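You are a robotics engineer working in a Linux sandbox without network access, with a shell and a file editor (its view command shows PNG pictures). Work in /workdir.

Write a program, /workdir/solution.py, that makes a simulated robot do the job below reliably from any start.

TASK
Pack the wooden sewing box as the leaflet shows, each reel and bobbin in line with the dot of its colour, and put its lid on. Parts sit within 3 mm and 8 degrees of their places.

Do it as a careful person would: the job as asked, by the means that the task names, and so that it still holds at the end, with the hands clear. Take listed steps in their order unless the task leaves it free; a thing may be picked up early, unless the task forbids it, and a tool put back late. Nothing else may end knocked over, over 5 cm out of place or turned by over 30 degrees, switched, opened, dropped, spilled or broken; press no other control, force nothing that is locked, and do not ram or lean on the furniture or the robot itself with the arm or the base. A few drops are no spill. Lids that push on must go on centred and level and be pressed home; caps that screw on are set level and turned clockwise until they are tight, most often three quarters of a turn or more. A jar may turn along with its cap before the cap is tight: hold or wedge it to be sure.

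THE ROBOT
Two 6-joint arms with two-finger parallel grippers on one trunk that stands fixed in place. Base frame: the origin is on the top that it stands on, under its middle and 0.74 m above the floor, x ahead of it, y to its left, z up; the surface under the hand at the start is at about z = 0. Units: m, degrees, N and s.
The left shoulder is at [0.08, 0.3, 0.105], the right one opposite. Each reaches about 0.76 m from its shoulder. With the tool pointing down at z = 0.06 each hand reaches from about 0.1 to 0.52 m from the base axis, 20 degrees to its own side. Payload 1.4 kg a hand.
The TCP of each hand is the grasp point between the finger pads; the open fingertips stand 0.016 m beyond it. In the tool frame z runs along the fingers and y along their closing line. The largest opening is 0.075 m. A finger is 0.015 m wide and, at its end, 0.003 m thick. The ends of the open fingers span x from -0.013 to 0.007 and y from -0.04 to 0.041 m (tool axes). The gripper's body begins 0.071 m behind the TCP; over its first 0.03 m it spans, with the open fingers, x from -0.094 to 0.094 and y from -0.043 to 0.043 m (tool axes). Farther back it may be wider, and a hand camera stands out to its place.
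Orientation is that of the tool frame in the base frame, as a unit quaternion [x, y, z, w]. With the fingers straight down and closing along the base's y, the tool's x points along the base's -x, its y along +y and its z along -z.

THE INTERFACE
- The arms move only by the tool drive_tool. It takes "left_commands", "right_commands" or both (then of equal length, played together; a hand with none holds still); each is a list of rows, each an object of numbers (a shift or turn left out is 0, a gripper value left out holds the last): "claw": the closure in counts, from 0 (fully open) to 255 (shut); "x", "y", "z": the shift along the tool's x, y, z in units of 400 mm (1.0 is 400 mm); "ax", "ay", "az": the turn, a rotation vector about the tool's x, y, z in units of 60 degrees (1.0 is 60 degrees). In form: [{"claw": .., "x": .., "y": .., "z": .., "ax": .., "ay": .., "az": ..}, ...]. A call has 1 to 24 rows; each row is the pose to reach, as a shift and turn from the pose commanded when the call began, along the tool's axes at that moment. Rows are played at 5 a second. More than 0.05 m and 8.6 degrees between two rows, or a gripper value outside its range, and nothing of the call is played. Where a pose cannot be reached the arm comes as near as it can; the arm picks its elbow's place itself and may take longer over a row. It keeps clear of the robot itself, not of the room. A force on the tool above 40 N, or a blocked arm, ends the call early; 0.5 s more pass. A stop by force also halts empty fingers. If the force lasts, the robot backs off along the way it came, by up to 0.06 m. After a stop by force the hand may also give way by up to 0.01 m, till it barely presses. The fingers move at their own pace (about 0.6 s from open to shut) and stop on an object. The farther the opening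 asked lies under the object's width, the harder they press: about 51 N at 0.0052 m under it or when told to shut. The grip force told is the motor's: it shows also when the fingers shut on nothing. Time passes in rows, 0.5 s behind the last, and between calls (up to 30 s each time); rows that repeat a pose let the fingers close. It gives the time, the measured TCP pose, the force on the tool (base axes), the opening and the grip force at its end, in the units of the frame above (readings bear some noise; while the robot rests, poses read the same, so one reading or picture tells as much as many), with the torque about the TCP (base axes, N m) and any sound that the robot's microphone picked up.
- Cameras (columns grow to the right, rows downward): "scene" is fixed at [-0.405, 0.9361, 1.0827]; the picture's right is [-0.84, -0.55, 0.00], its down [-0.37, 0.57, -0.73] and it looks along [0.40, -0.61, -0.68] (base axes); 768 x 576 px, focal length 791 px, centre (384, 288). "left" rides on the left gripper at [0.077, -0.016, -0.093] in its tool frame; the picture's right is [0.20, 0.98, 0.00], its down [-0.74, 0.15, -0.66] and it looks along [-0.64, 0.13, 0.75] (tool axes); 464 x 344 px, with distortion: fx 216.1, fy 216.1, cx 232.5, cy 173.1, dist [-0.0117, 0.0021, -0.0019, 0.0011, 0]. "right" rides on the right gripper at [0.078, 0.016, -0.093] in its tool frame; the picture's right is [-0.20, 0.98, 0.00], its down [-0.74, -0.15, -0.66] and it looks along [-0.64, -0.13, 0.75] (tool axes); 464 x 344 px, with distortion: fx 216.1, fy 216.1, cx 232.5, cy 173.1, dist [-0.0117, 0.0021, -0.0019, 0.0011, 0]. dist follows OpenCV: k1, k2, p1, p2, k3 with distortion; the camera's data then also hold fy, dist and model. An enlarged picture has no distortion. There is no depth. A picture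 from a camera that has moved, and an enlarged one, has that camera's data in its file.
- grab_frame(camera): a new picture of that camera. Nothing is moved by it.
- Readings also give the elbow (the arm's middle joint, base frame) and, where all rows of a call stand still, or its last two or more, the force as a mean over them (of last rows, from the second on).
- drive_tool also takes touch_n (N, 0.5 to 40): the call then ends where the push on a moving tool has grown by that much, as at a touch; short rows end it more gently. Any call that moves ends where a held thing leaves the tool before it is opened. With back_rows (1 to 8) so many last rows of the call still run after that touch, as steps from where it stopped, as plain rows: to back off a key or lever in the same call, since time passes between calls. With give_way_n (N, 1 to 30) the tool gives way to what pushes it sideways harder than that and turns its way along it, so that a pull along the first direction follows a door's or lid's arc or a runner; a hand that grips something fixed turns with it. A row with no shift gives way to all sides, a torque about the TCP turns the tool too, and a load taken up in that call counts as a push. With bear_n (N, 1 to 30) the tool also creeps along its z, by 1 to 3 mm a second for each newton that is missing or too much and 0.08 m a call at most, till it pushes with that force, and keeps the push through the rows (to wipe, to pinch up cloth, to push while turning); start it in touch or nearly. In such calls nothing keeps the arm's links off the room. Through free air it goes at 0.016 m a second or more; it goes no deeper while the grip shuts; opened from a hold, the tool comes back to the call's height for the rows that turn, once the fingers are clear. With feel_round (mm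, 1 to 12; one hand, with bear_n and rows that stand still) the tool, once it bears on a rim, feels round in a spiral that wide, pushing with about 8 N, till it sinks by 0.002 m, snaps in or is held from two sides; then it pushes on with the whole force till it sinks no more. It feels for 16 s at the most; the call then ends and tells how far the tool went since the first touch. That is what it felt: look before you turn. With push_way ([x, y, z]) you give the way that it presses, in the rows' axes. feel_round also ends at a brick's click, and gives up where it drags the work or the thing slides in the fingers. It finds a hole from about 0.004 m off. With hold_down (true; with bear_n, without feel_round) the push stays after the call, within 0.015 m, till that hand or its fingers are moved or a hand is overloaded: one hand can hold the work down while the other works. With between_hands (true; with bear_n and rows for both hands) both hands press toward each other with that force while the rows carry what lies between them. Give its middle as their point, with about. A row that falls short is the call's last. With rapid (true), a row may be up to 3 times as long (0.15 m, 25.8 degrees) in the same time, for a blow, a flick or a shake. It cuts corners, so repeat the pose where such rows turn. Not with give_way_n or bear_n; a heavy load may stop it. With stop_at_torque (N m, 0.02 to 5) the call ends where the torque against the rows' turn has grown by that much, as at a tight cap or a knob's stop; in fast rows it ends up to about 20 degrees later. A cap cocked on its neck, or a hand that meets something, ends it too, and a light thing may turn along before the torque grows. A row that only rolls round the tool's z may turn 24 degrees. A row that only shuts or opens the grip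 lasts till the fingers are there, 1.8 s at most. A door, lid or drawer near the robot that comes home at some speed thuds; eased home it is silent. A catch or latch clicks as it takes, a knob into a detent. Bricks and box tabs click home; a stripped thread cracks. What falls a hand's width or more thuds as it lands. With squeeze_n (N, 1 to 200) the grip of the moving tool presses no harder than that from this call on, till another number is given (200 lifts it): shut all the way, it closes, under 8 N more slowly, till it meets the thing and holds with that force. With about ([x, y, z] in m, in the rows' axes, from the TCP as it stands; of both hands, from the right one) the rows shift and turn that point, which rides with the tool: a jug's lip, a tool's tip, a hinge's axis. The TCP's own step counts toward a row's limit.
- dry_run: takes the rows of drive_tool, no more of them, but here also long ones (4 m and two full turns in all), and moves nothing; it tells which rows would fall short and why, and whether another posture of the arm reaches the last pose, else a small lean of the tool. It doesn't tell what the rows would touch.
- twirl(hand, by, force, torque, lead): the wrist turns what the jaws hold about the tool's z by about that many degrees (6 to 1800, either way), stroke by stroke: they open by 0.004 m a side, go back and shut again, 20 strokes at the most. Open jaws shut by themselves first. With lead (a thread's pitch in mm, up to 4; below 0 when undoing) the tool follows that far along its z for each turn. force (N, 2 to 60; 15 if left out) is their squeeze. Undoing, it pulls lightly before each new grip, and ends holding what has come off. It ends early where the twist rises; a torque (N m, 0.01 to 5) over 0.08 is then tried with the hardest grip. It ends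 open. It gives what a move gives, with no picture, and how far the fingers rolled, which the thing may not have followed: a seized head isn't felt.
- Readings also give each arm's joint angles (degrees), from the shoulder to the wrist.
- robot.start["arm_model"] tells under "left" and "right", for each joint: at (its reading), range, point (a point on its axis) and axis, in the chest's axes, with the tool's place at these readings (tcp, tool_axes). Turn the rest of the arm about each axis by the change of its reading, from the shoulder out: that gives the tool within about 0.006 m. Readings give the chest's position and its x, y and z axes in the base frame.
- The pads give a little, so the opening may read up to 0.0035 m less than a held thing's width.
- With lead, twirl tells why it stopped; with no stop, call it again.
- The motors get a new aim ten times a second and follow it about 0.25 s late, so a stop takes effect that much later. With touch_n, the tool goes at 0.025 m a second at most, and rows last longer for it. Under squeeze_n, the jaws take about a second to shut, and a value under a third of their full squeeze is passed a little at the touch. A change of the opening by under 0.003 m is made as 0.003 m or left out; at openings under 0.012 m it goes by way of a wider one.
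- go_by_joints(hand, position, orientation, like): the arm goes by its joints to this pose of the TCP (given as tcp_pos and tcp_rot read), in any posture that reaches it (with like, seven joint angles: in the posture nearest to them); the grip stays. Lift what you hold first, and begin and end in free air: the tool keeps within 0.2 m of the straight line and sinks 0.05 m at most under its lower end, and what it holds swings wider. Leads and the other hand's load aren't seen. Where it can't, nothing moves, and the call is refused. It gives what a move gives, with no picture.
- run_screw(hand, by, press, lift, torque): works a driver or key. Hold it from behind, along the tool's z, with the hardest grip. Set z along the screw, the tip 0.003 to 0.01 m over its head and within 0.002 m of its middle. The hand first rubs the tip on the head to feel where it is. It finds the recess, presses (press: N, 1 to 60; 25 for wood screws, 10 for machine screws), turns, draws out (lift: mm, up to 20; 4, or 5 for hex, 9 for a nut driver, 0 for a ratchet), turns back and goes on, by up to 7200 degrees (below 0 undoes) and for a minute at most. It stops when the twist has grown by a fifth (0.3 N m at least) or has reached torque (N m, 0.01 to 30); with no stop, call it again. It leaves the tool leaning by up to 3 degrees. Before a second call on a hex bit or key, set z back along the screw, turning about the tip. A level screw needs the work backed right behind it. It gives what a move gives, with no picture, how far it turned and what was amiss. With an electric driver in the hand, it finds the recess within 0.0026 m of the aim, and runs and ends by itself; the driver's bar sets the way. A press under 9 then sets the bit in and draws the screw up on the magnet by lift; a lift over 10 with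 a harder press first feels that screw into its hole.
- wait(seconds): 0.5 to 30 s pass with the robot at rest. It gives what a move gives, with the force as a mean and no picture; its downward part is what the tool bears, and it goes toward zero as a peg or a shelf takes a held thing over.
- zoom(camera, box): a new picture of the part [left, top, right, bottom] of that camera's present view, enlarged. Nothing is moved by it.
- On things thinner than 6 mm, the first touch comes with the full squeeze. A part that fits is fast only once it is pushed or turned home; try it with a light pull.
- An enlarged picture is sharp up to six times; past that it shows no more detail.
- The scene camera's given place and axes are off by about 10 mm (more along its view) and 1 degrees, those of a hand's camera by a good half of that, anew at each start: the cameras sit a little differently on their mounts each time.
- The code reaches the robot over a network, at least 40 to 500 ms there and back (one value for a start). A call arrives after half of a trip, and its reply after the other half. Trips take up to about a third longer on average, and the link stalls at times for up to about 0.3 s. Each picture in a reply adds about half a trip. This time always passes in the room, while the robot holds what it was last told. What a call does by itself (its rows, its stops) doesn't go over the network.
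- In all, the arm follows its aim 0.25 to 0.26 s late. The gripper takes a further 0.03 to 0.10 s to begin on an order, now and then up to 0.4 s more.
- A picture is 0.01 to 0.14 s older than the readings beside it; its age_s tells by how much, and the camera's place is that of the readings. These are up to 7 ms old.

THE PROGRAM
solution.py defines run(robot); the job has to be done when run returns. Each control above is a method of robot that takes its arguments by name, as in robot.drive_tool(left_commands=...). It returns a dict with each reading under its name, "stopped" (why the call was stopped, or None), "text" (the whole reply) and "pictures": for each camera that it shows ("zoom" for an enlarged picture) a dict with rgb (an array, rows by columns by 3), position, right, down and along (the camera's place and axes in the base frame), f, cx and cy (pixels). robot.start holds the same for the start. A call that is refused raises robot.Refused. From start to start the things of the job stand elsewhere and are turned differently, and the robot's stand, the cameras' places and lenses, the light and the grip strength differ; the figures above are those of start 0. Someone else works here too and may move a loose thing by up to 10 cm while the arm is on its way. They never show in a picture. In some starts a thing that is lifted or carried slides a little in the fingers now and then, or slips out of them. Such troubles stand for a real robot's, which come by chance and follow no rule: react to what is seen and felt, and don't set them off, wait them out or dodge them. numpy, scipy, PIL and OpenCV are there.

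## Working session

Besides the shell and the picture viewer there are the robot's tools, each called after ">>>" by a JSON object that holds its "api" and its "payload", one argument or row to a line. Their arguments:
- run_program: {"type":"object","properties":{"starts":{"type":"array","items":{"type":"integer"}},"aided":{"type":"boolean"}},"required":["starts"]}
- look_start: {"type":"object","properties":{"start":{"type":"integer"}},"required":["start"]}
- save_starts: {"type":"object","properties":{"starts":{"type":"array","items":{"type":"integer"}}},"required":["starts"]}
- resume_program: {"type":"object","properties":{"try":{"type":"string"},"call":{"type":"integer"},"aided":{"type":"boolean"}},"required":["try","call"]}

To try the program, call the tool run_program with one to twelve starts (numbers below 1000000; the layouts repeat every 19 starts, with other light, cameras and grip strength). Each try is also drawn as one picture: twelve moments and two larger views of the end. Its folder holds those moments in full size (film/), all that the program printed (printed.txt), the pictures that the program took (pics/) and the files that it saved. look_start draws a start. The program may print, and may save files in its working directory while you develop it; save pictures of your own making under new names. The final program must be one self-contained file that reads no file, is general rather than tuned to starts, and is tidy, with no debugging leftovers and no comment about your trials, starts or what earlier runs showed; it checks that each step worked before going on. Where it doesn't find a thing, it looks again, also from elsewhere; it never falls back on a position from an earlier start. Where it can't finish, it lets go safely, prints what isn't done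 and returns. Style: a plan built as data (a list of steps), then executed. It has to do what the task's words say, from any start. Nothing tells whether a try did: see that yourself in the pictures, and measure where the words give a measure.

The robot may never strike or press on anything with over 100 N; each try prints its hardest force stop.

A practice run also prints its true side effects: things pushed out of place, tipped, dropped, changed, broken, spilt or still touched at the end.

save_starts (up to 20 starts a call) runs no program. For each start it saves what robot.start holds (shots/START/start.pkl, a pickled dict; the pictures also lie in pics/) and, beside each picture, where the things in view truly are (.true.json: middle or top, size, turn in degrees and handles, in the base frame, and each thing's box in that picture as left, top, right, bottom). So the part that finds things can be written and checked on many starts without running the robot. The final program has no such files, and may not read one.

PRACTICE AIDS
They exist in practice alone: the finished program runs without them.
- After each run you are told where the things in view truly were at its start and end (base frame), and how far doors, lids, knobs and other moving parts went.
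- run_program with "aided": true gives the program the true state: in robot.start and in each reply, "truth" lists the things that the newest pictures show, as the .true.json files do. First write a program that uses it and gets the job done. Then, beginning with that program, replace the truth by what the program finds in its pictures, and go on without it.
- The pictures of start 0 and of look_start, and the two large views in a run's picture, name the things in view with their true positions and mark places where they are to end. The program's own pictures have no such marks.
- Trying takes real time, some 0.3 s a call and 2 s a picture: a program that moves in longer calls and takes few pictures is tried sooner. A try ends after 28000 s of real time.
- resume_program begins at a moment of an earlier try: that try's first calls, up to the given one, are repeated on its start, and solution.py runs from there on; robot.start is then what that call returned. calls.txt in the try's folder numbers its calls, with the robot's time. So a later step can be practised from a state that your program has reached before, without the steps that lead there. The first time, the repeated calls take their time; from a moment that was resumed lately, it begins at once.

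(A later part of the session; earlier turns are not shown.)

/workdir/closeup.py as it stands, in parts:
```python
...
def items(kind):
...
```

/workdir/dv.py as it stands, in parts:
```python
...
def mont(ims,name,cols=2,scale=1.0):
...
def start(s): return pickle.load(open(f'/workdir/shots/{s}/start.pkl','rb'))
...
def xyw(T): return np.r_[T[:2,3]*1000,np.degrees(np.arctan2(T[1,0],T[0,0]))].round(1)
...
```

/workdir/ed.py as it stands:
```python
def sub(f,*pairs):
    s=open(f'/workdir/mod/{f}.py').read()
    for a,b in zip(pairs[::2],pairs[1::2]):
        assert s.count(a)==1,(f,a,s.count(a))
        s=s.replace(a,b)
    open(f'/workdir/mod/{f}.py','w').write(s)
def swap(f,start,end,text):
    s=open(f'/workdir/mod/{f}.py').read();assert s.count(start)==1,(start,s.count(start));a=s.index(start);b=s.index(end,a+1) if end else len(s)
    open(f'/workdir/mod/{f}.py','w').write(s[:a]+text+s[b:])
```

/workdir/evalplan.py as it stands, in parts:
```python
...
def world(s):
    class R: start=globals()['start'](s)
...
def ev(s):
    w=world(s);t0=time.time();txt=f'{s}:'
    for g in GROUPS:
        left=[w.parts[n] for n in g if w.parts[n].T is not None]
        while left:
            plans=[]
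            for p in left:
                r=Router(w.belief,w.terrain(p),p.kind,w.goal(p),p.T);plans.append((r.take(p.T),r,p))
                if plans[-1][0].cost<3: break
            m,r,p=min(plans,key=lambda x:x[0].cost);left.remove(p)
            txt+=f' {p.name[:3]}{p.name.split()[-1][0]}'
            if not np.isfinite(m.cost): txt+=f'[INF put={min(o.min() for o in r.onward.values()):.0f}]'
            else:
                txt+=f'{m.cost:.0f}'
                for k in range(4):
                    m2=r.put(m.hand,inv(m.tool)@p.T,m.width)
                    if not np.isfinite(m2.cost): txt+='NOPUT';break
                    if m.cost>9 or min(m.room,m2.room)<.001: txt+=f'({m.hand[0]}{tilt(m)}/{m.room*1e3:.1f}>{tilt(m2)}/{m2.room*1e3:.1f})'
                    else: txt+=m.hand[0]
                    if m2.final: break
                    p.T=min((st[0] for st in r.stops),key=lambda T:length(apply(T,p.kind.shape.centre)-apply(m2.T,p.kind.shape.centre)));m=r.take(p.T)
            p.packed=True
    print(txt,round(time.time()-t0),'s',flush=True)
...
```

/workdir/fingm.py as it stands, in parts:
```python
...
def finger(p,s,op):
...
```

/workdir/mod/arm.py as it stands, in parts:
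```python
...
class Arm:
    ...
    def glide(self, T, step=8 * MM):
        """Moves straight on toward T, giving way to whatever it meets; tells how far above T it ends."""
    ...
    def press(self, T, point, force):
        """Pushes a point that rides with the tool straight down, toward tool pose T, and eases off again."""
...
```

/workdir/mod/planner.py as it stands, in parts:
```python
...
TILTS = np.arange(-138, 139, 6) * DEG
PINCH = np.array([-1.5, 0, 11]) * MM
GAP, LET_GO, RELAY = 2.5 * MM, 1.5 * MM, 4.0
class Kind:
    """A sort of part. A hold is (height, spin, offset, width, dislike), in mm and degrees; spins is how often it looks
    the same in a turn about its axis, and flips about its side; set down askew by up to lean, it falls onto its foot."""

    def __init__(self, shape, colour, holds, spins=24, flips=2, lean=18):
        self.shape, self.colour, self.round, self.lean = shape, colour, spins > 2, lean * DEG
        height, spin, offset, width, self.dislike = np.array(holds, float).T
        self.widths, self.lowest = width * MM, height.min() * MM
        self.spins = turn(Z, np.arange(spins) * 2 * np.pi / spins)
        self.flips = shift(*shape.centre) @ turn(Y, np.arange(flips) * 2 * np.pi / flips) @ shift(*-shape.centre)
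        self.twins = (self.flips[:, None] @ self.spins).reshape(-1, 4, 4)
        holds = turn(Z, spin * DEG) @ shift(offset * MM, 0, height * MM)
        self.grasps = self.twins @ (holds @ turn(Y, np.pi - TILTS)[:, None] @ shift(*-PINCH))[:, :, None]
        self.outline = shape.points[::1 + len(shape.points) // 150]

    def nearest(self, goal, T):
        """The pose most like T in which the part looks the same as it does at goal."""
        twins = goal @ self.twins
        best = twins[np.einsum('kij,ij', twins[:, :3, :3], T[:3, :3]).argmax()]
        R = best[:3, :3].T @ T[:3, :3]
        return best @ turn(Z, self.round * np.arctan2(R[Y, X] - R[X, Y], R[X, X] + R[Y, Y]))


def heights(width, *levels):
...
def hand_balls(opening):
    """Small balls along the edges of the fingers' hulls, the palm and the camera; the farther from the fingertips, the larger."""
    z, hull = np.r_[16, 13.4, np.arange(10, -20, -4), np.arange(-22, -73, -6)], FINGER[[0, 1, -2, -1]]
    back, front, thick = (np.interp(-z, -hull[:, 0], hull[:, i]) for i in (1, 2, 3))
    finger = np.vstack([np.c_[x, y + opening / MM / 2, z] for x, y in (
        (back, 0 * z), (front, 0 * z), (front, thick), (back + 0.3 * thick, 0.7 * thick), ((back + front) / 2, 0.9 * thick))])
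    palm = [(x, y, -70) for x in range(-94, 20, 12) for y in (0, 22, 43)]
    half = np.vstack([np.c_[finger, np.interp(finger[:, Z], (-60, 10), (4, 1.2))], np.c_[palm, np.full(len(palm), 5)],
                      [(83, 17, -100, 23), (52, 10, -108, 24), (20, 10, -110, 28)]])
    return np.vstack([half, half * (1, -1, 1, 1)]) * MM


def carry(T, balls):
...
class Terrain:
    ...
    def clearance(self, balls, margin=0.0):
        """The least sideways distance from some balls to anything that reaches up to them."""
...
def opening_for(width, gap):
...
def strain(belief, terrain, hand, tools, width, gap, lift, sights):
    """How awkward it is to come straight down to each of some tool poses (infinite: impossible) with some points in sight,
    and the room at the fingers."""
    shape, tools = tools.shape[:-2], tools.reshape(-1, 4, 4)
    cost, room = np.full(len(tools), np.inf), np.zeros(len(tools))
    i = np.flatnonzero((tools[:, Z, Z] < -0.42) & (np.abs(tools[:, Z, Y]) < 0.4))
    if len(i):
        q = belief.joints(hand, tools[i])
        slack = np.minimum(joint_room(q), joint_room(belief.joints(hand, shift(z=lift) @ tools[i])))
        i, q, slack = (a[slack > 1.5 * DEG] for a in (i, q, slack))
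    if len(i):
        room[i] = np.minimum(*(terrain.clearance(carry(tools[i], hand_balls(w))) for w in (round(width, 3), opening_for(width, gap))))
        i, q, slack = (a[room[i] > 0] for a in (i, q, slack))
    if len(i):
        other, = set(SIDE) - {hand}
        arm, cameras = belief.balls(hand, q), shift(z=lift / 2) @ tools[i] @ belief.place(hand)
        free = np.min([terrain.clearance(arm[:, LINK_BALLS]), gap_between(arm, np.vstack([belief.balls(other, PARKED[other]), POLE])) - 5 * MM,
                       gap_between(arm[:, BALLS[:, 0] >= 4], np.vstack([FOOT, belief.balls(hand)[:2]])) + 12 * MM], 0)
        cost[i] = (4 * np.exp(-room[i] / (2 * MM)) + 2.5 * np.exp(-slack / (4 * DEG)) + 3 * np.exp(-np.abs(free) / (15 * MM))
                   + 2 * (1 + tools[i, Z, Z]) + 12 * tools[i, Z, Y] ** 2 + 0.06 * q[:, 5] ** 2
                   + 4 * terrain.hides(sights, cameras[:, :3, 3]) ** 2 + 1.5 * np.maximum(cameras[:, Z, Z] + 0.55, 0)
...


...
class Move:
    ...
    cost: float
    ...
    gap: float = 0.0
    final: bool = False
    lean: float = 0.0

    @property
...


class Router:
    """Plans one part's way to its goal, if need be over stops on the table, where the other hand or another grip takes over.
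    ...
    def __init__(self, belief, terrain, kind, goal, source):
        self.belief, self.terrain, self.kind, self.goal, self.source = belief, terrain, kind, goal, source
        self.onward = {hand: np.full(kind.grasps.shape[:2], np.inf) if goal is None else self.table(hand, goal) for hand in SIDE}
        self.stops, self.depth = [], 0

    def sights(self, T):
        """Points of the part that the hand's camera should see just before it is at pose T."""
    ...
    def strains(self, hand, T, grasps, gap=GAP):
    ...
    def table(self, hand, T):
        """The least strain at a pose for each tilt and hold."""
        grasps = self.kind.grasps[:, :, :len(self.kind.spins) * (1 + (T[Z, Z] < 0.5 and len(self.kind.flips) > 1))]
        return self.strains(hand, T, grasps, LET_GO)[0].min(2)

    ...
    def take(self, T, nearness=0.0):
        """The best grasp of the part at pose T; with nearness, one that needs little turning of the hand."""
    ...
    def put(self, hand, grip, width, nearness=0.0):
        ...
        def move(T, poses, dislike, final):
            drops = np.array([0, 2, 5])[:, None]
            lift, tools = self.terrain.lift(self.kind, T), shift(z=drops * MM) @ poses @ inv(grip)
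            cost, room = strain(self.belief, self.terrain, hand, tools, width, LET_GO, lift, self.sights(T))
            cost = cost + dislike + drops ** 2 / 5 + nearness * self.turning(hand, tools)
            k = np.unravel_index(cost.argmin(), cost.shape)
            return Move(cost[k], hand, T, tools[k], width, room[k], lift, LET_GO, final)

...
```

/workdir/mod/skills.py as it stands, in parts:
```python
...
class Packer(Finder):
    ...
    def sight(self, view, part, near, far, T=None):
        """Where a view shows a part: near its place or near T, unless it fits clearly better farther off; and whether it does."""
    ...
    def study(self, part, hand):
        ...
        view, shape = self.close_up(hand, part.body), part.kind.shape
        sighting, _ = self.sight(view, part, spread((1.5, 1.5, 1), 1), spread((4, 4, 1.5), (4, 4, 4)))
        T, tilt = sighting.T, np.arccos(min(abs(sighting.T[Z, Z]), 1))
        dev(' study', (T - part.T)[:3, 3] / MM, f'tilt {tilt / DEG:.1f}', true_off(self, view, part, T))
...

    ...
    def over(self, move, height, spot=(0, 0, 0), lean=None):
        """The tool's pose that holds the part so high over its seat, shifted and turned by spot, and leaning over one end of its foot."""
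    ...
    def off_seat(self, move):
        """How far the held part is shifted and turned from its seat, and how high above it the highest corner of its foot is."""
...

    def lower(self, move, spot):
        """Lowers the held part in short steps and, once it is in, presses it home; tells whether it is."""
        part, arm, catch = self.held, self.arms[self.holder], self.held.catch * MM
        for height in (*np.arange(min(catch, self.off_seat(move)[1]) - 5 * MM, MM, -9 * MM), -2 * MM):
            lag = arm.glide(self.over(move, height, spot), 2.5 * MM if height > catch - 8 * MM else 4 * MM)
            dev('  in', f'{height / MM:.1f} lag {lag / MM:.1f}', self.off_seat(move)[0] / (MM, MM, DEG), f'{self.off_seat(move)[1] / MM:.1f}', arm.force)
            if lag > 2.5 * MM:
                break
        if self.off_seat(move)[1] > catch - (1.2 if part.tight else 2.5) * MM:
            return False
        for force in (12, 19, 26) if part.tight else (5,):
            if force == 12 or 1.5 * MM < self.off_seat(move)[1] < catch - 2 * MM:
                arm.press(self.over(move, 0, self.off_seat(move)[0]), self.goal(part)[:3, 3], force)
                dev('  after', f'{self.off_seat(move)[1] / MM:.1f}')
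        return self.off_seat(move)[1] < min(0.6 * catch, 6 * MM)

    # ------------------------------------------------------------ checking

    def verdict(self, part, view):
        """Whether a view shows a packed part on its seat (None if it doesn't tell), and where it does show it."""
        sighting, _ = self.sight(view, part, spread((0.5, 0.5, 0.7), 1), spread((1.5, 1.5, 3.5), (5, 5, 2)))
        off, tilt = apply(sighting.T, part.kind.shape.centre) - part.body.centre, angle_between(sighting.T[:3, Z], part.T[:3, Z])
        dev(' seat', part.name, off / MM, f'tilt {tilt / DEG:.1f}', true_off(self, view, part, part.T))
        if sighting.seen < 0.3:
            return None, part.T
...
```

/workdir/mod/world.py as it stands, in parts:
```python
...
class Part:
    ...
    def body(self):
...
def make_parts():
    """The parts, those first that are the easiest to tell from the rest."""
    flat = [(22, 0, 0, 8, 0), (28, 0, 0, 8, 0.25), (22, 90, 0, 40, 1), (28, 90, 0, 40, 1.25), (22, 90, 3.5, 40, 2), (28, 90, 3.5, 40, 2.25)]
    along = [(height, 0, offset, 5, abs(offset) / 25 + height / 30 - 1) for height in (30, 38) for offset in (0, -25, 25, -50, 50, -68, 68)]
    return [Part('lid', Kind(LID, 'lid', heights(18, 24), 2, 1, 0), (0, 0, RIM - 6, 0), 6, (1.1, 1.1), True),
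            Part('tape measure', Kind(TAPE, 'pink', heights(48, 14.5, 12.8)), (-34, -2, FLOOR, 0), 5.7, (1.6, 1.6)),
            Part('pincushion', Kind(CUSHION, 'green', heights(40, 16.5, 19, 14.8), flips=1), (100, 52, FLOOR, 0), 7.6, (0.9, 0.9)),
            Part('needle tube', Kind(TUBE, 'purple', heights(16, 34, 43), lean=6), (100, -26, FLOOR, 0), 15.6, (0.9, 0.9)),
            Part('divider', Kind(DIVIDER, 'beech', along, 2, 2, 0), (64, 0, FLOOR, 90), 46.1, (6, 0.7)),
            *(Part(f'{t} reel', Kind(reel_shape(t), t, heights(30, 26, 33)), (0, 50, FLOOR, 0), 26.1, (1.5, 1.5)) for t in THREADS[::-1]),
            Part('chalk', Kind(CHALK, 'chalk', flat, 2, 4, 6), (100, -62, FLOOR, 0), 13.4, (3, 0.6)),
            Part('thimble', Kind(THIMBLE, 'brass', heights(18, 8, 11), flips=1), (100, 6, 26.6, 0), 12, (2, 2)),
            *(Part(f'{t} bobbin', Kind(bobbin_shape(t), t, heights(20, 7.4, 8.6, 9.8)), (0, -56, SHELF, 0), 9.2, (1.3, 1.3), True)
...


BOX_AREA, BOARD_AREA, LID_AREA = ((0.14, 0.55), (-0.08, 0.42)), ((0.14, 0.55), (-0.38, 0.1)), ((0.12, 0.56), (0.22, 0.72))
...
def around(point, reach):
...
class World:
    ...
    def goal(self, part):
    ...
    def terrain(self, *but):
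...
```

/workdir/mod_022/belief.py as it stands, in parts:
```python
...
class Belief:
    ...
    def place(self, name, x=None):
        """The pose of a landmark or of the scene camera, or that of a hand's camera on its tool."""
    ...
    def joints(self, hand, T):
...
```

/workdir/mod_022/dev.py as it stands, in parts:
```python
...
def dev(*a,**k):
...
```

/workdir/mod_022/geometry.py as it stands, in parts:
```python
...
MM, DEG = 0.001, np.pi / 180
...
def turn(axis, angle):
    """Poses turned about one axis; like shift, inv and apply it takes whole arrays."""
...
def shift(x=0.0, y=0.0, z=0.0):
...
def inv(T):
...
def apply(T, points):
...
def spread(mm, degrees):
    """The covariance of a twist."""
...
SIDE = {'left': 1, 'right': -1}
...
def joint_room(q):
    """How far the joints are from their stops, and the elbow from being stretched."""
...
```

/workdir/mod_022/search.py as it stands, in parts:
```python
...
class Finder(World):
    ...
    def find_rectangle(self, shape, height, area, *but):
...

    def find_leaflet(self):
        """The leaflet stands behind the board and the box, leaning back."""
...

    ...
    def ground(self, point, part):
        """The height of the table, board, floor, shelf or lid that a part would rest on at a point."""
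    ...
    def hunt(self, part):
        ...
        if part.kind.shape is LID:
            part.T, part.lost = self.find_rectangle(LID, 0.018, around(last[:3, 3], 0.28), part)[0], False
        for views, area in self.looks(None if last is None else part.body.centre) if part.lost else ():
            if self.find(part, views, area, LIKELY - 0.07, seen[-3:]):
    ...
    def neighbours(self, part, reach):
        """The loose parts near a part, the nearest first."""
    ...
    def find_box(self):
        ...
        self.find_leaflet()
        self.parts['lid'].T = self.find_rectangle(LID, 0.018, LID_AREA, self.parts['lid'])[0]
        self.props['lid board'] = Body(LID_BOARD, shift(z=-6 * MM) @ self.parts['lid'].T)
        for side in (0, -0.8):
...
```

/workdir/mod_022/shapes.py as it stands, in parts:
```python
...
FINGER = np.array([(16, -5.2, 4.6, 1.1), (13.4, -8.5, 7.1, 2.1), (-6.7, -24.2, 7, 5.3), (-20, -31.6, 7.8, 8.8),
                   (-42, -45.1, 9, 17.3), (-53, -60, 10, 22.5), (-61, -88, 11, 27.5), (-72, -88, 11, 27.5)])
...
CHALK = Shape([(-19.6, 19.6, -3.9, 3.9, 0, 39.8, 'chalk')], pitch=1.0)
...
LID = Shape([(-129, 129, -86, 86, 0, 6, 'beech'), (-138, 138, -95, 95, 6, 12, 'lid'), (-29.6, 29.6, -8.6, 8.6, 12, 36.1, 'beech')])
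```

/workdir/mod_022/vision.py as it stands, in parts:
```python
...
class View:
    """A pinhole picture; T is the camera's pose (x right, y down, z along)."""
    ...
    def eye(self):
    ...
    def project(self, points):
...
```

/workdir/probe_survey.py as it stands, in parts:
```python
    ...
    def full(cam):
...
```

```bash
cd /workdir && export OMP_NUM_THREADS=1; cat > t.py <<'E'
from ed import *
sub('planner','np.interp(finger[:, Z], (-60, 10), (4, 1.2))','np.interp(finger[:, Z], (-60, 10), (3, 1.2))',
'''set down askew by up to lean, it falls onto its foot."""

    def __init__(self, shape, colour, holds, spins=24, flips=2, lean=18):
        self.shape, self.colour, self.round, self.lean = shape, colour, spins > 2, lean * DEG
''','''set down askew by up to lean, it falls onto its foot;
    let go by drop above its seat, it slides home."""

    def __init__(self, shape, colour, holds, spins=24, flips=2, lean=18, drop=0):
        self.shape, self.colour, self.round, self.lean, self.drop = shape, colour, spins > 2, lean * DEG, drop * MM
''',
'''    final: bool = False
''','''    final: bool = False
    drop: float = 0.0
''',
'''        self.onward = {hand: np.full(kind.grasps.shape[:2], np.inf) if goal is None else self.table(hand, goal) for hand in SIDE}
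        self.stops, self.depth = [], 0
''','''        self.stops, self.depth, self.onward = [], 0, {hand: np.full(kind.grasps.shape[:2], np.inf) for hand in SIDE}
        for hand, drop in itertools.product(SIDE, {0, kind.drop}) if goal is not None else ():
            self.onward[hand] = np.minimum(self.onward[hand], self.table(hand, shift(z=drop) @ goal) + (drop > 0))
''',
'''            drops = np.array([0, 2, 5])[:, None]
            lift, tools = self.terrain.lift(self.kind, T), shift(z=drops * MM) @ poses @ inv(grip)
''','''            drops = np.array([0, 2 * MM, 5 * MM]) + final * self.kind.drop * np.array([[0], [1]])
            lift, tools = self.terrain.lift(self.kind, T), shift(z=drops.reshape(-1, 1)) @ poses @ inv(grip)
''',
'''drops ** 2 / 5 + nearness''','''np.c_[[0, 1.5, 6, 1, 3, 8]] + nearness''',
'''room[k], lift, LET_GO, final)''','''room[k], lift, LET_GO, final, drops.flat[k[0]])''')
sub('world',"(28, 0, 0, 8, 0.25), (22, 90","(28, 0, 0, 8, 0.25), (33, 0, 0, 8, 1.25), (22, 90",
"heights(48, 14.5, 12.8))","heights(48, 14.5, 12.8), drop=1.5)",
"heights(40, 16.5, 19, 14.8), flips=1)","heights(40, 16.5, 19, 21.3), flips=1, drop=3.5)",
"heights(16, 34, 43), lean=6)","heights(16, 34, 43), lean=6, drop=5)",
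"heights(30, 26, 33))","heights(30, 26, 33), drop=5)",
"Kind(CHALK, 'chalk', flat, 2, 4, 6)","Kind(CHALK, 'chalk', flat, 2, 4, 6, 4)",
"heights(18, 8, 11), flips=1)","heights(18, 8, 11), flips=1, drop=3)")
swap('skills',"    def lower(self","    # ------------------------------------------------------------ checking",'''    def lower(self, move, spot):
        """Lowers the held part in short steps and, once it is in, presses it home; tells whether it is."""
        part, arm, catch = self.held, self.arms[self.holder], self.held.catch * MM
        floor, extra = min(move.drop, part.kind.drop) - 2 * MM, 2.5 * MM
        height = max(min(catch, self.off_seat(move)[1]) - 5 * MM, floor)
        while True:
            lag = arm.glide(self.over(move, height, spot), 2.5 * MM if height > catch - 8 * MM else 4 * MM)
            reached = self.off_seat(move)[1]
            dev('  in', f'{height / MM:.1f} lag {lag / MM:.1f}', self.off_seat(move)[0] / (MM, MM, DEG), f'{reached / MM:.1f}', arm.force)
            if lag < 2.5 * MM and height > floor:
                height = height - 9 * MM if height > floor + 12 * MM else floor
            elif extra and floor + 3.5 * MM < reached < catch - 0.8 * MM and not part.tight:
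                height, extra = height - extra, 0
            else:
                break
        if reached > catch - (1.2 if part.tight else 2.5) * MM:
            return False
        for force in (12, 19, 26) if part.tight else (5,):
            if force == 12 or floor + 3.5 * MM < self.off_seat(move)[1] < catch - 2 * MM:
                arm.press(self.over(move, floor + 2 * MM, self.off_seat(move)[0]), self.goal(part)[:3, 3], force)
                dev('  after', f'{self.off_seat(move)[1] / MM:.1f}')
        return self.off_seat(move)[1] < max(min(0.6 * catch, 6 * MM), min(catch - 2.5 * MM, floor + 5 * MM))

''')
sub('skills',"        sighting, _ = self.sight(view, part, spread((1.5, 1.5, 1), 1), spread((4, 4, 1.5), (4, 4, 4)))\n",
"        far = spread((5, 5, 4), (0.6, 0.6, 2)) if shape is LID else spread((4, 4, 1.5), 4)\n        sighting, _ = self.sight(view, part, spread((1.5, 1.5, 1), 1), far)\n")
sub('search','''        self.parts['lid'].T = self.find_rectangle(LID, 0.018, LID_AREA, self.parts['lid'])[0]
''','''        self.find_lid(LID_AREA)
''','''            part.T, part.lost = self.find_rectangle(LID, 0.018, around(last[:3, 3], 0.28), part)[0], False
''','''            self.find_lid(around(last[:3, 3], 0.28))
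''','''    def find_leaflet(self):''','''    def find_lid(self, area):
        """The lid lies level, on its board or on the table."""
        lid = self.parts['lid']
        T, view = self.find_rectangle(LID, 0.018, area, lid)
        ray, height = T[:3, 3] - view.eye, self.ground(T[:3, 3], lid) if self.surveyed else 6 * MM
        lid.T, lid.lost = shift(*view.eye + ray * (height - view.eye[Z]) / ray[Z]) @ turn(Z, np.arctan2(T[Y, X], T[X, X])), False

    def find_leaflet(self):''')
E
python t.py; sed -i 's/r=Router(w.belief/r=Router(w.belief/; s/txt+=f.({m.hand\[0\]}{tilt(m)}/&/' evalplan.py; (timeout 560 python evalplan.py 0 1 2 3 4 5 6 7 8 9 > ev1.txt 2>&1 &) ; timeout 560 python evalplan.py 10 11 12 13 14 15 16 17 18 > ev2.txt 2>&1; sleep 100; cat ev1.txt ev2.txt | sed -E 's/ [a-z]{4}[0-4][lr]\b//g'
```

```text
0: whir5rl 20 s
1: redr7rl neet15(r12/18.3>12/44.0)rl 17 s
2: whib6rl pinp[INF put=inf] thit6rl divd5rl 23 s
3: whir7rl whib6rl divd5rl 28 s
4: yelr5l pinp[INF put=inf] thit17(r12/7.8>12/61.8)ll 11 s
5: whir5rl redr17(r16/10.0>6/21.7)(r18/31.9>54/8.0)l whib5r 37 s
6: blur5rl whir5rl yelr7rl whib6rl 37 s
7: pinp7r chac6rl 14 s
8: yelr7rl thit[INF put=1] 12 s
9: whir5rl blab[INF put=0] thit[INF put=1] divd5r 14 s
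10: blab5rl yelb5rl pinp[INF put=inf] thit10(r24/0.2>24/36.2)l 29 s
11: blab[INF put=0] 11 s
12: 11 s
13: whir5l yelr8rl 14 s
14: redr8ll thit5l neet5r 10 s
15: blur5rl 11 s
16: whir5l blar5rl yelr7rl 16 s
17: whir5l redr6r thit18(r6/3.3>6/27.2)(l6/23.5>6/16.0)(l6/11.0>6/24.0)(l6/23.5>6/16.0) 14 s
18: whir5rl whib5rl 21 s
```

```bash
cd /workdir && export OMP_NUM_THREADS=1; cat > t.py <<'E'
from evalplan import *
np.set_printoptions(precision=0,linewidth=200)
for s in (2,4,10):
    w=world(s);p=w.parts['pincushion']
    for n,q in w.parts.items(): q.packed=any(k in n for k in('reel','bobbin','tape'))
    G=shift(z=.0035)@w.goal(p);print(s,xyw(w.belief.place('box')),G[:2,3]*1000)
    tools=G@p.kind.grasps[:,2];te=w.terrain(p);ks=np.flatnonzero((TILTS>=-31*DEG)&(TILTS<=61*DEG))[::2];tools=tools[ks]
    room=np.minimum(*(te.clearance(carry(tools,hand_balls(o))) for o in(.04,.043)))*1000
    jr={h:joint_room(w.belief.joints(h,tools))/DEG for h in SIDE}
    if s==2:
        for k,r in zip(ks,room): print(f'{TILTS[k]/DEG:4.0f}',' '.join(f'{x:3.0f}' for x in r))
    for i,k in enumerate(ks): print(f'{TILTS[k]/DEG:4.0f}',' '.join(' '+('+' if room[i,j]>0 else ' ')+'.lrb'[int(jr['left'][i,j]>1.5)+2*int(jr['right'][i,j]>1.5)] for j in range(24)))
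E
python t.py
```

```text
2 [369. 227.  92.] [314. 325.]
 -30  -2  -2  -2  -2  -2  -2  -2  -3  -2  -5  -5  -5  -5  -5  -3  -2  -2  -2  -3  -5  -5  -3  -2  -2
 -18  -2  -2  -2  -2  -2  -2  -2  -2  -2  -2  -2  -3  -3  -2  -2  -2  -2  -2  -3  -2  -2  -3  -2  -2
  -6  -2  -2  -2  -2  -2  -2  -2  -2  -2  -2  -2  -2  -2  -2  -2  -2  -2  -2  -2  -2  -2  -2  -2  -2
   6  -2  -2  -2  -2  -2  -2  -2  -2  -2  -2  -2  -2  -2  -2  -2  -2  -2  -2  -2  -2  -2  -2  -2  -2
  18  -2  -2  -2  -2  -2  -2  -2  -2  -2  -2  -2  -2  -2  -2  -2  -2  -2  -2  -2  -2  -2  -2  -2  -2
  30  -5  -1   1  -2  -3 -13 -13 -13 -11  -2  -2  -2  -2  -2  -2  -2  -2  -2  -2  -2  -2  -2 -17 -17
  42 -21 -20  -5 -21 -20 -21 -21 -22 -12  -2  -8  -7  -2  -2  -3  -2  -2  -3  -2  -3  -2  -2 -17 -24
  54 -24 -23 -23 -23 -24 -23 -23 -28 -23 -23 -23 -23 -23 -23 -13  -2  -2  -2  -2  -3  -5  -5 -24 -28
 -30   l   l   l   l   .   .   .   .   .   l   l   l   l   l   l   l   l   l   l   l   l   l   l   l
 -18   l   l   l   l   .   .   .   .   .   .   l   l   l   l   l   l   l   l   l   l   l   l   l   l
  -6   l   l   l   .   .   .   .   .   .   .   l   l   l   l   l   l   l   l   l   l   l   l   l   l
   6   l   l   l   .   .   .   .   .   .   .   .   l   l   l   l   l   l   l   l   l   l   l   l   l
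  18   l   l   .   .   .   .   .   .   .   .   .   l   l   l   l   l   l   l   l   l   l   l   l   l
  30   l   l  +.   .   .   .   .   .   .   .   .   .   l   l   l   l   l   l   l   l   l   l   l   l
  42   l   .   .   .   .   .   .   .   .   .   .   .   .   l   l   l   l   l   l   l   l   l   l   l
  54   r   .   .   .   .   .   .   .   .   .   .   .   .   l   l   l   l   l   l   l   l   b   b   b
4 [303. 236. 157.] [191. 227.]
 -30   .   l   b   l   l   l   l   l   l   l   l   b   l   l   l   l   l   l   l   l   l   l   l   .
 -18   .   .   l   l   l   l   l   l   l   l   l   l   l   l   l   l   l   l   l   l   l   l   .   .
  -6   .   .   .   l   l   l   l   l   l   l   l   l   l   l   l   l   l   l   l   l   l   .   .   .
   6   .   .   .   .   l   l   l   l   l   l   l   l   l   l   l   l   l   l   l   l   .   .   .   .
  18   .   .   .   .   .   l   l   l   l   l   l   l   l   l   l   l   l   l   l   .   .   .   .   .
  30   .  +.  +.   .   .   .   l   l   l   l   l   l   l   l   l   b   b   b   r   r   r   r   r   .
  42   .   .   .   .   .   .   .   l   l   l   l   l   l   l   l   b   b   r   r   r   r   r   r   r
  54   .   .   .   .   .   .   .   .   l   l   l   .   .   l   b   b   r   r   r   r   r   r   r   r
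10 [ 311.  233. -174.] [217. 171.]
 -30   b   l   l   l   l   l   l   l   b   b   b   l   l   l   l   l   l   l   l   .   .   .   .   r
 -18   b   l   l   l   l   l   l   l   l   b   b   l   l   l   l   l   l   l   l   .   .   .   .   r
  -6   r   l   l   l   l   l   l   l   l   b   b   l   l   l   l   l   l   l   .   .   .   .   .   r
   6   .   l   l   l   l   l   l   l   l   l   l   l   l   l   l   l   l   l   .   .   .   .   .   .
  18   .   .   l   l   l   l   l   l   l   l   l   b   b   b   b   b   b   r   r   r   r   r   r   .
  30   .  +.  +.   l   l   l   l   l   l   l   l   b   b   b   b   b   r   r   r   r   r   r   r   .
  42   .   .   .   .   l   l   l   l   l   l   l   b   b   b   b   r   r   r   r   r   r   r   .   .
  54   .   .   .   .   .   l   l   l   l   l   l   b   b   b   r   r   r   r   r   r   r   r   .   .
```

```bash
cd /workdir && export OMP_NUM_THREADS=1; cat > t.py <<'E'
from evalplan import *
np.set_printoptions(precision=0,linewidth=200)
w=world(2);p=w.parts['pincushion']
def hull(op):
    z=np.arange(16,-72,-1.);H=FINGER[[0,1,-2,-1]];back,front,thick=(np.interp(-z,-H[:,0],H[:,i]) for i in (1,2,3))
    ring=[np.c_[back,0*z,z],np.c_[front,0*z,z],np.c_[front,thick,z],np.c_[back+.3*thick,.7*thick,z]]
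    P=np.vstack([a+(b-a)*t for a,b in zip(ring,ring[1:]+ring[:1]) for t in np.linspace(0,1,12)]);P[:,1]+=op/2
    return np.vstack([P,P*(1,-1,1)])*MM
def room(P):
    x,y,z=(P/MM).T;d=np.where(z<68,np.minimum(130.2-x,87.1-y),99)
    d=np.minimum(d,np.where(z<54.7,np.hypot(np.maximum(np.abs(x-64)-6.7,0),np.maximum(82.3-y,0)),99))
    d=np.minimum(d,np.where(z<52.6,np.hypot(x-40,y-50)-15,99));d=np.minimum(d,np.where(z<38.6,np.hypot(x-100,y-6)-8.5,99))
    return d.min()
for hold in (2,):
  G=shift(.1,.052,.0086+.0035);tools=G@p.kind.grasps[:,hold];ks=np.flatnonzero((TILTS>=-19*DEG)&(TILTS<=49*DEG))
  print('yaw ',' '.join(f'{a:3d}' for a in range(0,360,15)))
  for k in ks: print(f'{TILTS[k]/DEG:4.0f}',' '.join(f'{room(apply(t,hull(39.2))):3.0f}' for t in tools[k]))
for r in ('020_start3','020_start0','020_start7','022_start0','022_start7','022_start12','022_start3'):
    from dd import rd
    v,p,T,o,st=rd(sorted(glob.glob(f'runs/{r}/d*_load_pincushion.pkl'))[-1]);L=inv(st['box'])@v.tool
    G=inv(L)@inv(st['box'])@st['parts']['pincushion'];R=L[:3,:3]
    print(r,f'yaw {np.degrees(np.arctan2(R[1,1],R[0,1]))-90:.0f} tilt {np.degrees(np.arcsin(-R[2,0])):.0f} roll {np.degrees(np.arcsin(R[2,1])):.0f} pinch',apply(inv(G),PINCH)/MM,
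      [round(room(apply(shift(.1,.052,.0086+h)@turn(Z,np.arctan2(*(L@G)[1::-1,0]))@inv(G),hull(39.2))),1) for h in(0,.003,.007)])
E
python t.py
```

```text
yaw    0  15  30  45  60  75  90 105 120 135 150 165 180 195 210 225 240 255 270 285 300 315 330 345
 -18 -58 -60 -57 -50 -52 -56 -54 -56 -52 -45 -35 -19  -0  -8 -13  -3   1  -2  -5 -24 -39 -50 -57 -60
 -12 -39 -42 -40 -36 -35 -37 -34 -37 -35 -31 -24 -12   1   0  -3  -1  -1  -3  -4 -17 -29 -36 -40 -42
  -6 -26 -29 -29 -27 -24 -24 -21 -24 -24 -22 -17  -8   1   1   2   1  -3  -4  -4 -13 -22 -27 -29 -29
   0 -16 -19 -21 -20 -16 -14 -11 -14 -16 -15 -11  -4   1  -1   0  -1  -5  -5  -4  -9 -16 -20 -21 -19
   6  -8 -12 -14 -14 -12  -7  -4  -7  -9 -10  -7  -2   1  -2  -2  -4  -7  -7  -4  -7 -12 -14 -14 -12
  12  -2  -6  -8 -10  -8  -4  -5  -8  -9  -7  -3   1  -0  -4  -4  -7  -9  -8  -5  -4  -8 -10  -8  -6
  18  -1  -0  -4  -6  -5  -3  -6 -10 -12 -11  -7  -1  -1  -5  -7 -11 -12 -10  -6  -3  -5  -6  -7  -5
  24  -2   4   0  -2  -3  -1  -7 -12 -15 -15 -12  -5  -2  -8 -12 -15 -15 -12  -7  -1  -7 -10 -10  -8
  30  -3   5   4   1  -1   0  -8 -15 -19 -20 -17 -11  -3 -11 -17 -20 -19 -15  -8  -6 -12 -15 -14 -10
  36  -5   5   6   3   2   2 -10 -19 -24 -26 -24 -18  -9 -18 -24 -26 -24 -19 -10 -13 -19 -21 -19 -14
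  42  -7   5   5  -1   1   2 -12 -22 -30 -33 -31 -26 -17 -26 -31 -33 -30 -22 -12 -21 -26 -28 -25 -18
  48 -10   5   1  -7   1   2 -15 -28 -37 -41 -41 -36 -26 -36 -41 -41 -37 -31 -21 -31 -36 -36 -32 -23
020_start3 yaw 30 tilt 28 roll -0 pinch [ 0. -1. 20.] [np.float64(0.7), np.float64(2.0), np.float64(3.3)]
020_start0 yaw 30 tilt 28 roll -0 pinch [-2.  1. 16.] [np.float64(2.0), np.float64(3.1), np.float64(4.4)]
020_start7 yaw 15 tilt 20 roll -2 pinch [ 2. -2. 15.] [np.float64(-5.3), np.float64(-3.6), np.float64(-1.6)]
022_start0 yaw 30 tilt 29 roll -1 pinch [-0.  1. 15.] [np.float64(1.2), np.float64(2.6), np.float64(3.9)]
022_start7 yaw 15 tilt 24 roll 0 pinch [-1.  0. 17.] [np.float64(1.4), np.float64(2.7), np.float64(3.7)]
022_start12 yaw 15 tilt 24 roll 0 pinch [-1.  1. 14.] [np.float64(0.5), np.float64(1.8), np.float64(3.4)]
022_start3 yaw 60 tilt 19 roll 0 pinch [-0. -0. 15.] [np.float64(-9.7), np.float64(-8.2), np.float64(-6.6)]
```

```bash
cd /workdir && export OMP_NUM_THREADS=1; cat > t.py <<'E'
from ed import *
sub('planner',"np.arange(10, -20, -4), np.arange(-22, -73, -6)], FINGER[[0, 1, -2, -1]]","np.arange(10, -42, -3), np.arange(-45, -73, -6)], FINGER[[0, 1, -2, -1]] * (1, 0.94, 1, 1)",
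"np.interp(finger[:, Z], (-60, 10), (3, 1.2))","np.interp(finger[:, Z], (-65, -40, 10), (4, 1.4, 1.2))",
"cost[i] = (4 * np.exp(-room[i] / (2 * MM)) + 2.5","cost[i] = (4 * np.exp(-room[i] / (2.5 * MM)) + 4 * np.exp(-room[i] / MM) + 2.5",
"return self.strains(hand, T, grasps, LET_GO)[0].min(2)","return self.strains(hand, T, grasps, 0)[0].min(2)",
"hand, tools, width, LET_GO, lift, self.sights(T))","hand, tools, width, 0, lift, self.sights(T))",
"width, room[k], lift, LET_GO, final,","width, max(room[k] - LET_GO, 0), lift, LET_GO, final,",
"for w in (round(width, 3), opening_for(width, gap))))\n","for w in {round(width, 3), opening_for(width, gap)}], 0)\n",
"room[i] = np.minimum(*(terrain","room[i] = np.min([terrain")
sub('world',"heights(40, 16.5, 19, 21.3), flips=1, drop=3.5)","heights(40, 17, 20, 23), flips=1, drop=4)")
E
python t.py;  (timeout 560 python evalplan.py 0 1 2 3 4 5 6 7 8 9 > ev1.txt 2>&1 &) ; timeout 560 python evalplan.py 10 11 12 13 14 15 16 17 18 > ev2.txt 2>&1; sleep 60; cat ev1.txt ev2.txt | sed -E 's/ [a-z]{4}[0-4][lr]\b//g'
```

```text
0: whir5rl 16 s
1: redr7rl neet15(r12/18.3>12/42.5)rl 17 s
2: whib6rl thit7rl divd5rl 27 s
3: whir7rl whib5l divd5rl 28 s
4: yelr5r pinp7(l6/48.2>6/0.2) thit18(r6/8.3>6/61.8)(l42/52.8>36/24.2)(l6/30.5>6/0.3) 15 s
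5: whir5rl redr17(r16/10.6>6/21.1)(l18/30.5>54/44.0)l whib6r 36 s
6: blur5rl whir5rl yelr7rl whib6rl 32 s
7: pinp5r thit3(r12/16.2>12/0.3) chac6rl 8 s
8: yelr7rl thit[INF put=2] 14 s
9: whir5rl blab[INF put=0] thit[INF put=2] divd5r 20 s
10: yelb5rl blab5rl pinp4(l6/44.2>6/0.2) thit12(r12/3.3>12/40.8)l 19 s
11: blab20(r12/0.3>12/37.8)l thit4(r18/18.8>18/0.3) 22 s
12: 13 s
13: yelr8rl 13 s
14: redr9(l18/5.0>54/49.3)l thit6l 15 s
15: blur5rl 14 s
16: blar5rl whir5rl yelr7rl 25 s
17: whir5l redr6r thit19(r6/3.3>6/27.5)(r12/34.0>12/24.5)(r12/34.0>12/24.5)(r12/34.0>12/24.5) 22 s
18: whir5rl whib5rl 25 s
```

```bash
cd /workdir && export OMP_NUM_THREADS=1; sed -i 's/p.T=min((st\[0\] for st in r.stops).*;m=r.take(p.T)/p.T=m2.T;r=Router(w.belief,w.terrain(p),p.kind,w.goal(p),p.T);m=r.take(p.T)/' evalplan.py; python evalplan.py 4 17 | sed -E 's/ [a-z]{4}[0-4][lr]\b//g' & cat > t.py <<'E'
from evalplan import *
for s,n in ((8,'thimble'),(9,'thimble'),(9,'black bobbin'),(11,'black bobbin')):
    w=world(s);p=w.parts[n]
    for k,q in w.parts.items(): q.packed=any(a in k for a in(('reel','bobbin','tape','cushion','chalk') if n=='thimble' else ('reel',)))
    print(s,n,xyw(p.T),p.T[:3,2],(inv(w.belief.place('board'))@p.body.T)[:3,3]*1000,[(o.name,round(Router(w.belief,w.terrain(p,o),p.kind,w.goal(p),p.T).take(p.T).cost,1)) for o in w.neighbours(p,.1)])
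E
python t.py; wait
```

```text
8 thimble [483.   80.8   1. ] [1. 0. 0.] [118.  145.8   8. ] [('divider', inf)]
9 thimble [517. -18. -42.] [0. 0. 1.] [152.  47.   0.] [('divider', inf)]
9 black bobbin [520. -69. -68.] [0. 0. 1.] [155.   -4.    0.2] [('divider', np.float64(6.8)), ('thimble', inf)]
11 black bobbin [518. -79.  98.] [0. 0. 1.] [153.  -14.    0.2] [('divider', np.float64(11.8)), ('thimble', np.float64(19.9))]
4: yelr5r pinp7(l6/48.2>6/0.2) thit18(r6/8.3>6/61.8)(l42/52.8>36/24.2)(l6/30.5>6/0.3) 16 s
17: whir5l redr6r thit19(r6/3.3>6/27.5)(r42/8.5>36/16.8)(l0/20.5>0/0.3) 24 s
```

```bash
cd /workdir && export OMP_NUM_THREADS=1; cat > t.py <<'E'
from evalplan import *
ims=[]
for s,n in ((8,'thimble'),(9,'thimble')):
    w=world(s);p=w.parts[n]
    for k,q in w.parts.items(): q.packed=any(a in k for a in(('reel','bobbin','tape','cushion','chalk') if n=='thimble' else ('reel',)))
    for wo in ((),(w.parts['divider'],)):
      te=w.terrain(p,*wo);lift=te.lift(p.kind,p.T);tools=(p.T@p.kind.grasps).reshape(-1,4,4);tools=tools[(tools[:,Z,Z]<-.42)&(np.abs(tools[:,Z,Y])<.4)]
      for h in SIDE:
        jr=np.minimum(joint_room(w.belief.joints(h,tools)),joint_room(w.belief.joints(h,shift(z=lift)@tools)))/DEG;T=tools[jr>1.5]
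        if not len(T): print(s,h,'unreachable',jr.max());continue
        B=carry(T,hand_balls(.021));r=te.clearance(B[...,None,:])*1000;k=np.argsort(-r.min(1))[:3]
        print(s,len(wo),h,len(T),lift,[(round(np.degrees(np.arccos(-T[i,2,2]))),round(r[i].min(),1),(hand_balls(.021)[r[i].argmin(),:3]*1000).round().tolist(),(B[i,r[i].argmin(),:3]*1000).round().tolist()) for i in k])
    im=np.array(Image.open(f'shots/{s}/pics/000_scene.png').convert('RGB'));v=View('scene',start(s)['pictures']['scene'],np.ones(3));c=v.project(p.body.centre).astype(int)
    ims.append(cv2.resize(im[c[1]-60:c[1]+60,c[0]-80:c[0]+80],None,fx=3,fy=3,interpolation=cv2.INTER_CUBIC))
mont(ims,'a',2)
E
python t.py
```

```text
8 0 left 43 0.0302 [(12, np.float64(-1.5), [-63.0, 10.0, -41.0], [540.0, 92.0, 72.0]), (12, np.float64(-1.5), [-63.0, 10.0, -41.0], [543.0, 92.0, 72.0]), (19, np.float64(-2.5), [-65.0, 27.0, -51.0], [540.0, 127.0, 72.0])]
8 0 right 18 0.0302 [(28, np.float64(-6.5), [83.0, 17.0, -100.0], [369.0, 78.0, 77.0]), (28, np.float64(-6.5), [83.0, 17.0, -100.0], [372.0, 78.0, 77.0]), (33, np.float64(-8.5), [83.0, 17.0, -100.0], [362.0, 81.0, 64.0])]
8 1 left 43 0.0302 [(12, np.float64(-1.5), [-63.0, 10.0, -41.0], [540.0, 92.0, 72.0]), (12, np.float64(-1.5), [-63.0, 10.0, -41.0], [543.0, 92.0, 72.0]), (19, np.float64(-2.5), [-65.0, 27.0, -51.0], [540.0, 127.0, 72.0])]
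8 1 right 18 0.0302 [(28, np.float64(-6.5), [83.0, 17.0, -100.0], [369.0, 78.0, 77.0]), (28, np.float64(-6.5), [83.0, 17.0, -100.0], [372.0, 78.0, 77.0]), (33, np.float64(-8.5), [83.0, 17.0, -100.0], [362.0, 81.0, 64.0])]
9 0 left 126 0.026 [(24, np.float64(-1.3), [9.0, -24.0, -20.0], [485.0, -13.0, 32.0]), (30, np.float64(-1.4), [10.0, -10.0, -38.0], [484.0, -3.0, 45.0]), (30, np.float64(-1.4), [10.0, -10.0, -38.0], [484.0, -3.0, 48.0])]
9 0 right 171 0.026 [(30, np.float64(-1.3), [-37.0, -20.0, -20.0], [484.0, 21.0, 17.0]), (18, np.float64(-1.3), [-16.0, 23.0, -20.0], [486.0, -27.0, 33.0]), (24, np.float64(-1.3), [-37.0, -20.0, -20.0], [486.0, 20.0, 22.0])]
9 1 left 126 0.026 [(24, np.float64(-1.2), [7.0, -10.0, 13.0], [505.0, -21.0, 5.0]), (24, np.float64(-1.2), [7.0, -10.0, 13.0], [506.0, -24.0, 5.0]), (36, np.float64(-1.2), [7.0, -10.0, 7.0], [503.0, -16.0, 9.0])]
9 1 right 171 0.026 [(24, np.float64(-1.2), [7.0, -14.0, 10.0], [506.0, -30.0, 8.0]), (24, np.float64(-1.2), [5.0, 10.0, 16.0], [506.0, -19.0, 4.0]), (24, np.float64(-1.2), [5.0, 10.0, 16.0], [506.0, -16.0, 4.0])]
```

View /workdir/v/a.png

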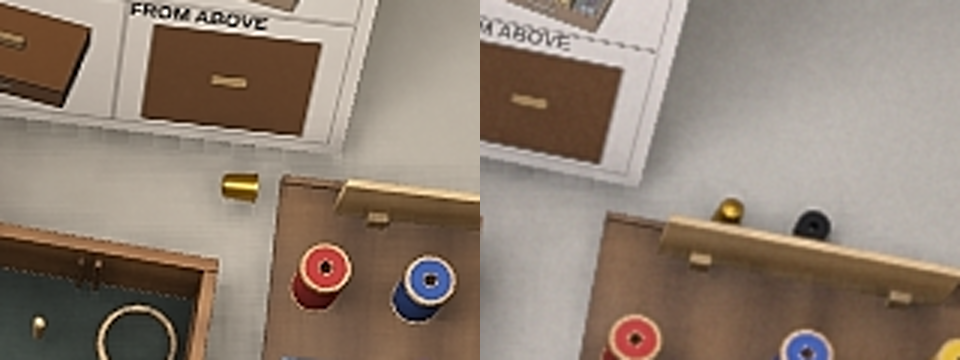

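```bash
cd /workdir && export OMP_NUM_THREADS=1; cat > t.py <<'E'
from ed import *
sub('world',"heights(18, 8, 11), flips=1","[*heights(18, 8, 11), (16.3, 0, 0, 17, 2)], flips=1")
E
python t.py; python evalplan.py 9 | sed -E 's/ [a-z]{4}[0-4][lr]\b//g'; python build.py dev "ONLY=('chalk',)"
```

```text
9: whir5rl blab[INF put=0] thit17(r12/0.1>12/67.0)l divd5r 25 s
2177 lines
```

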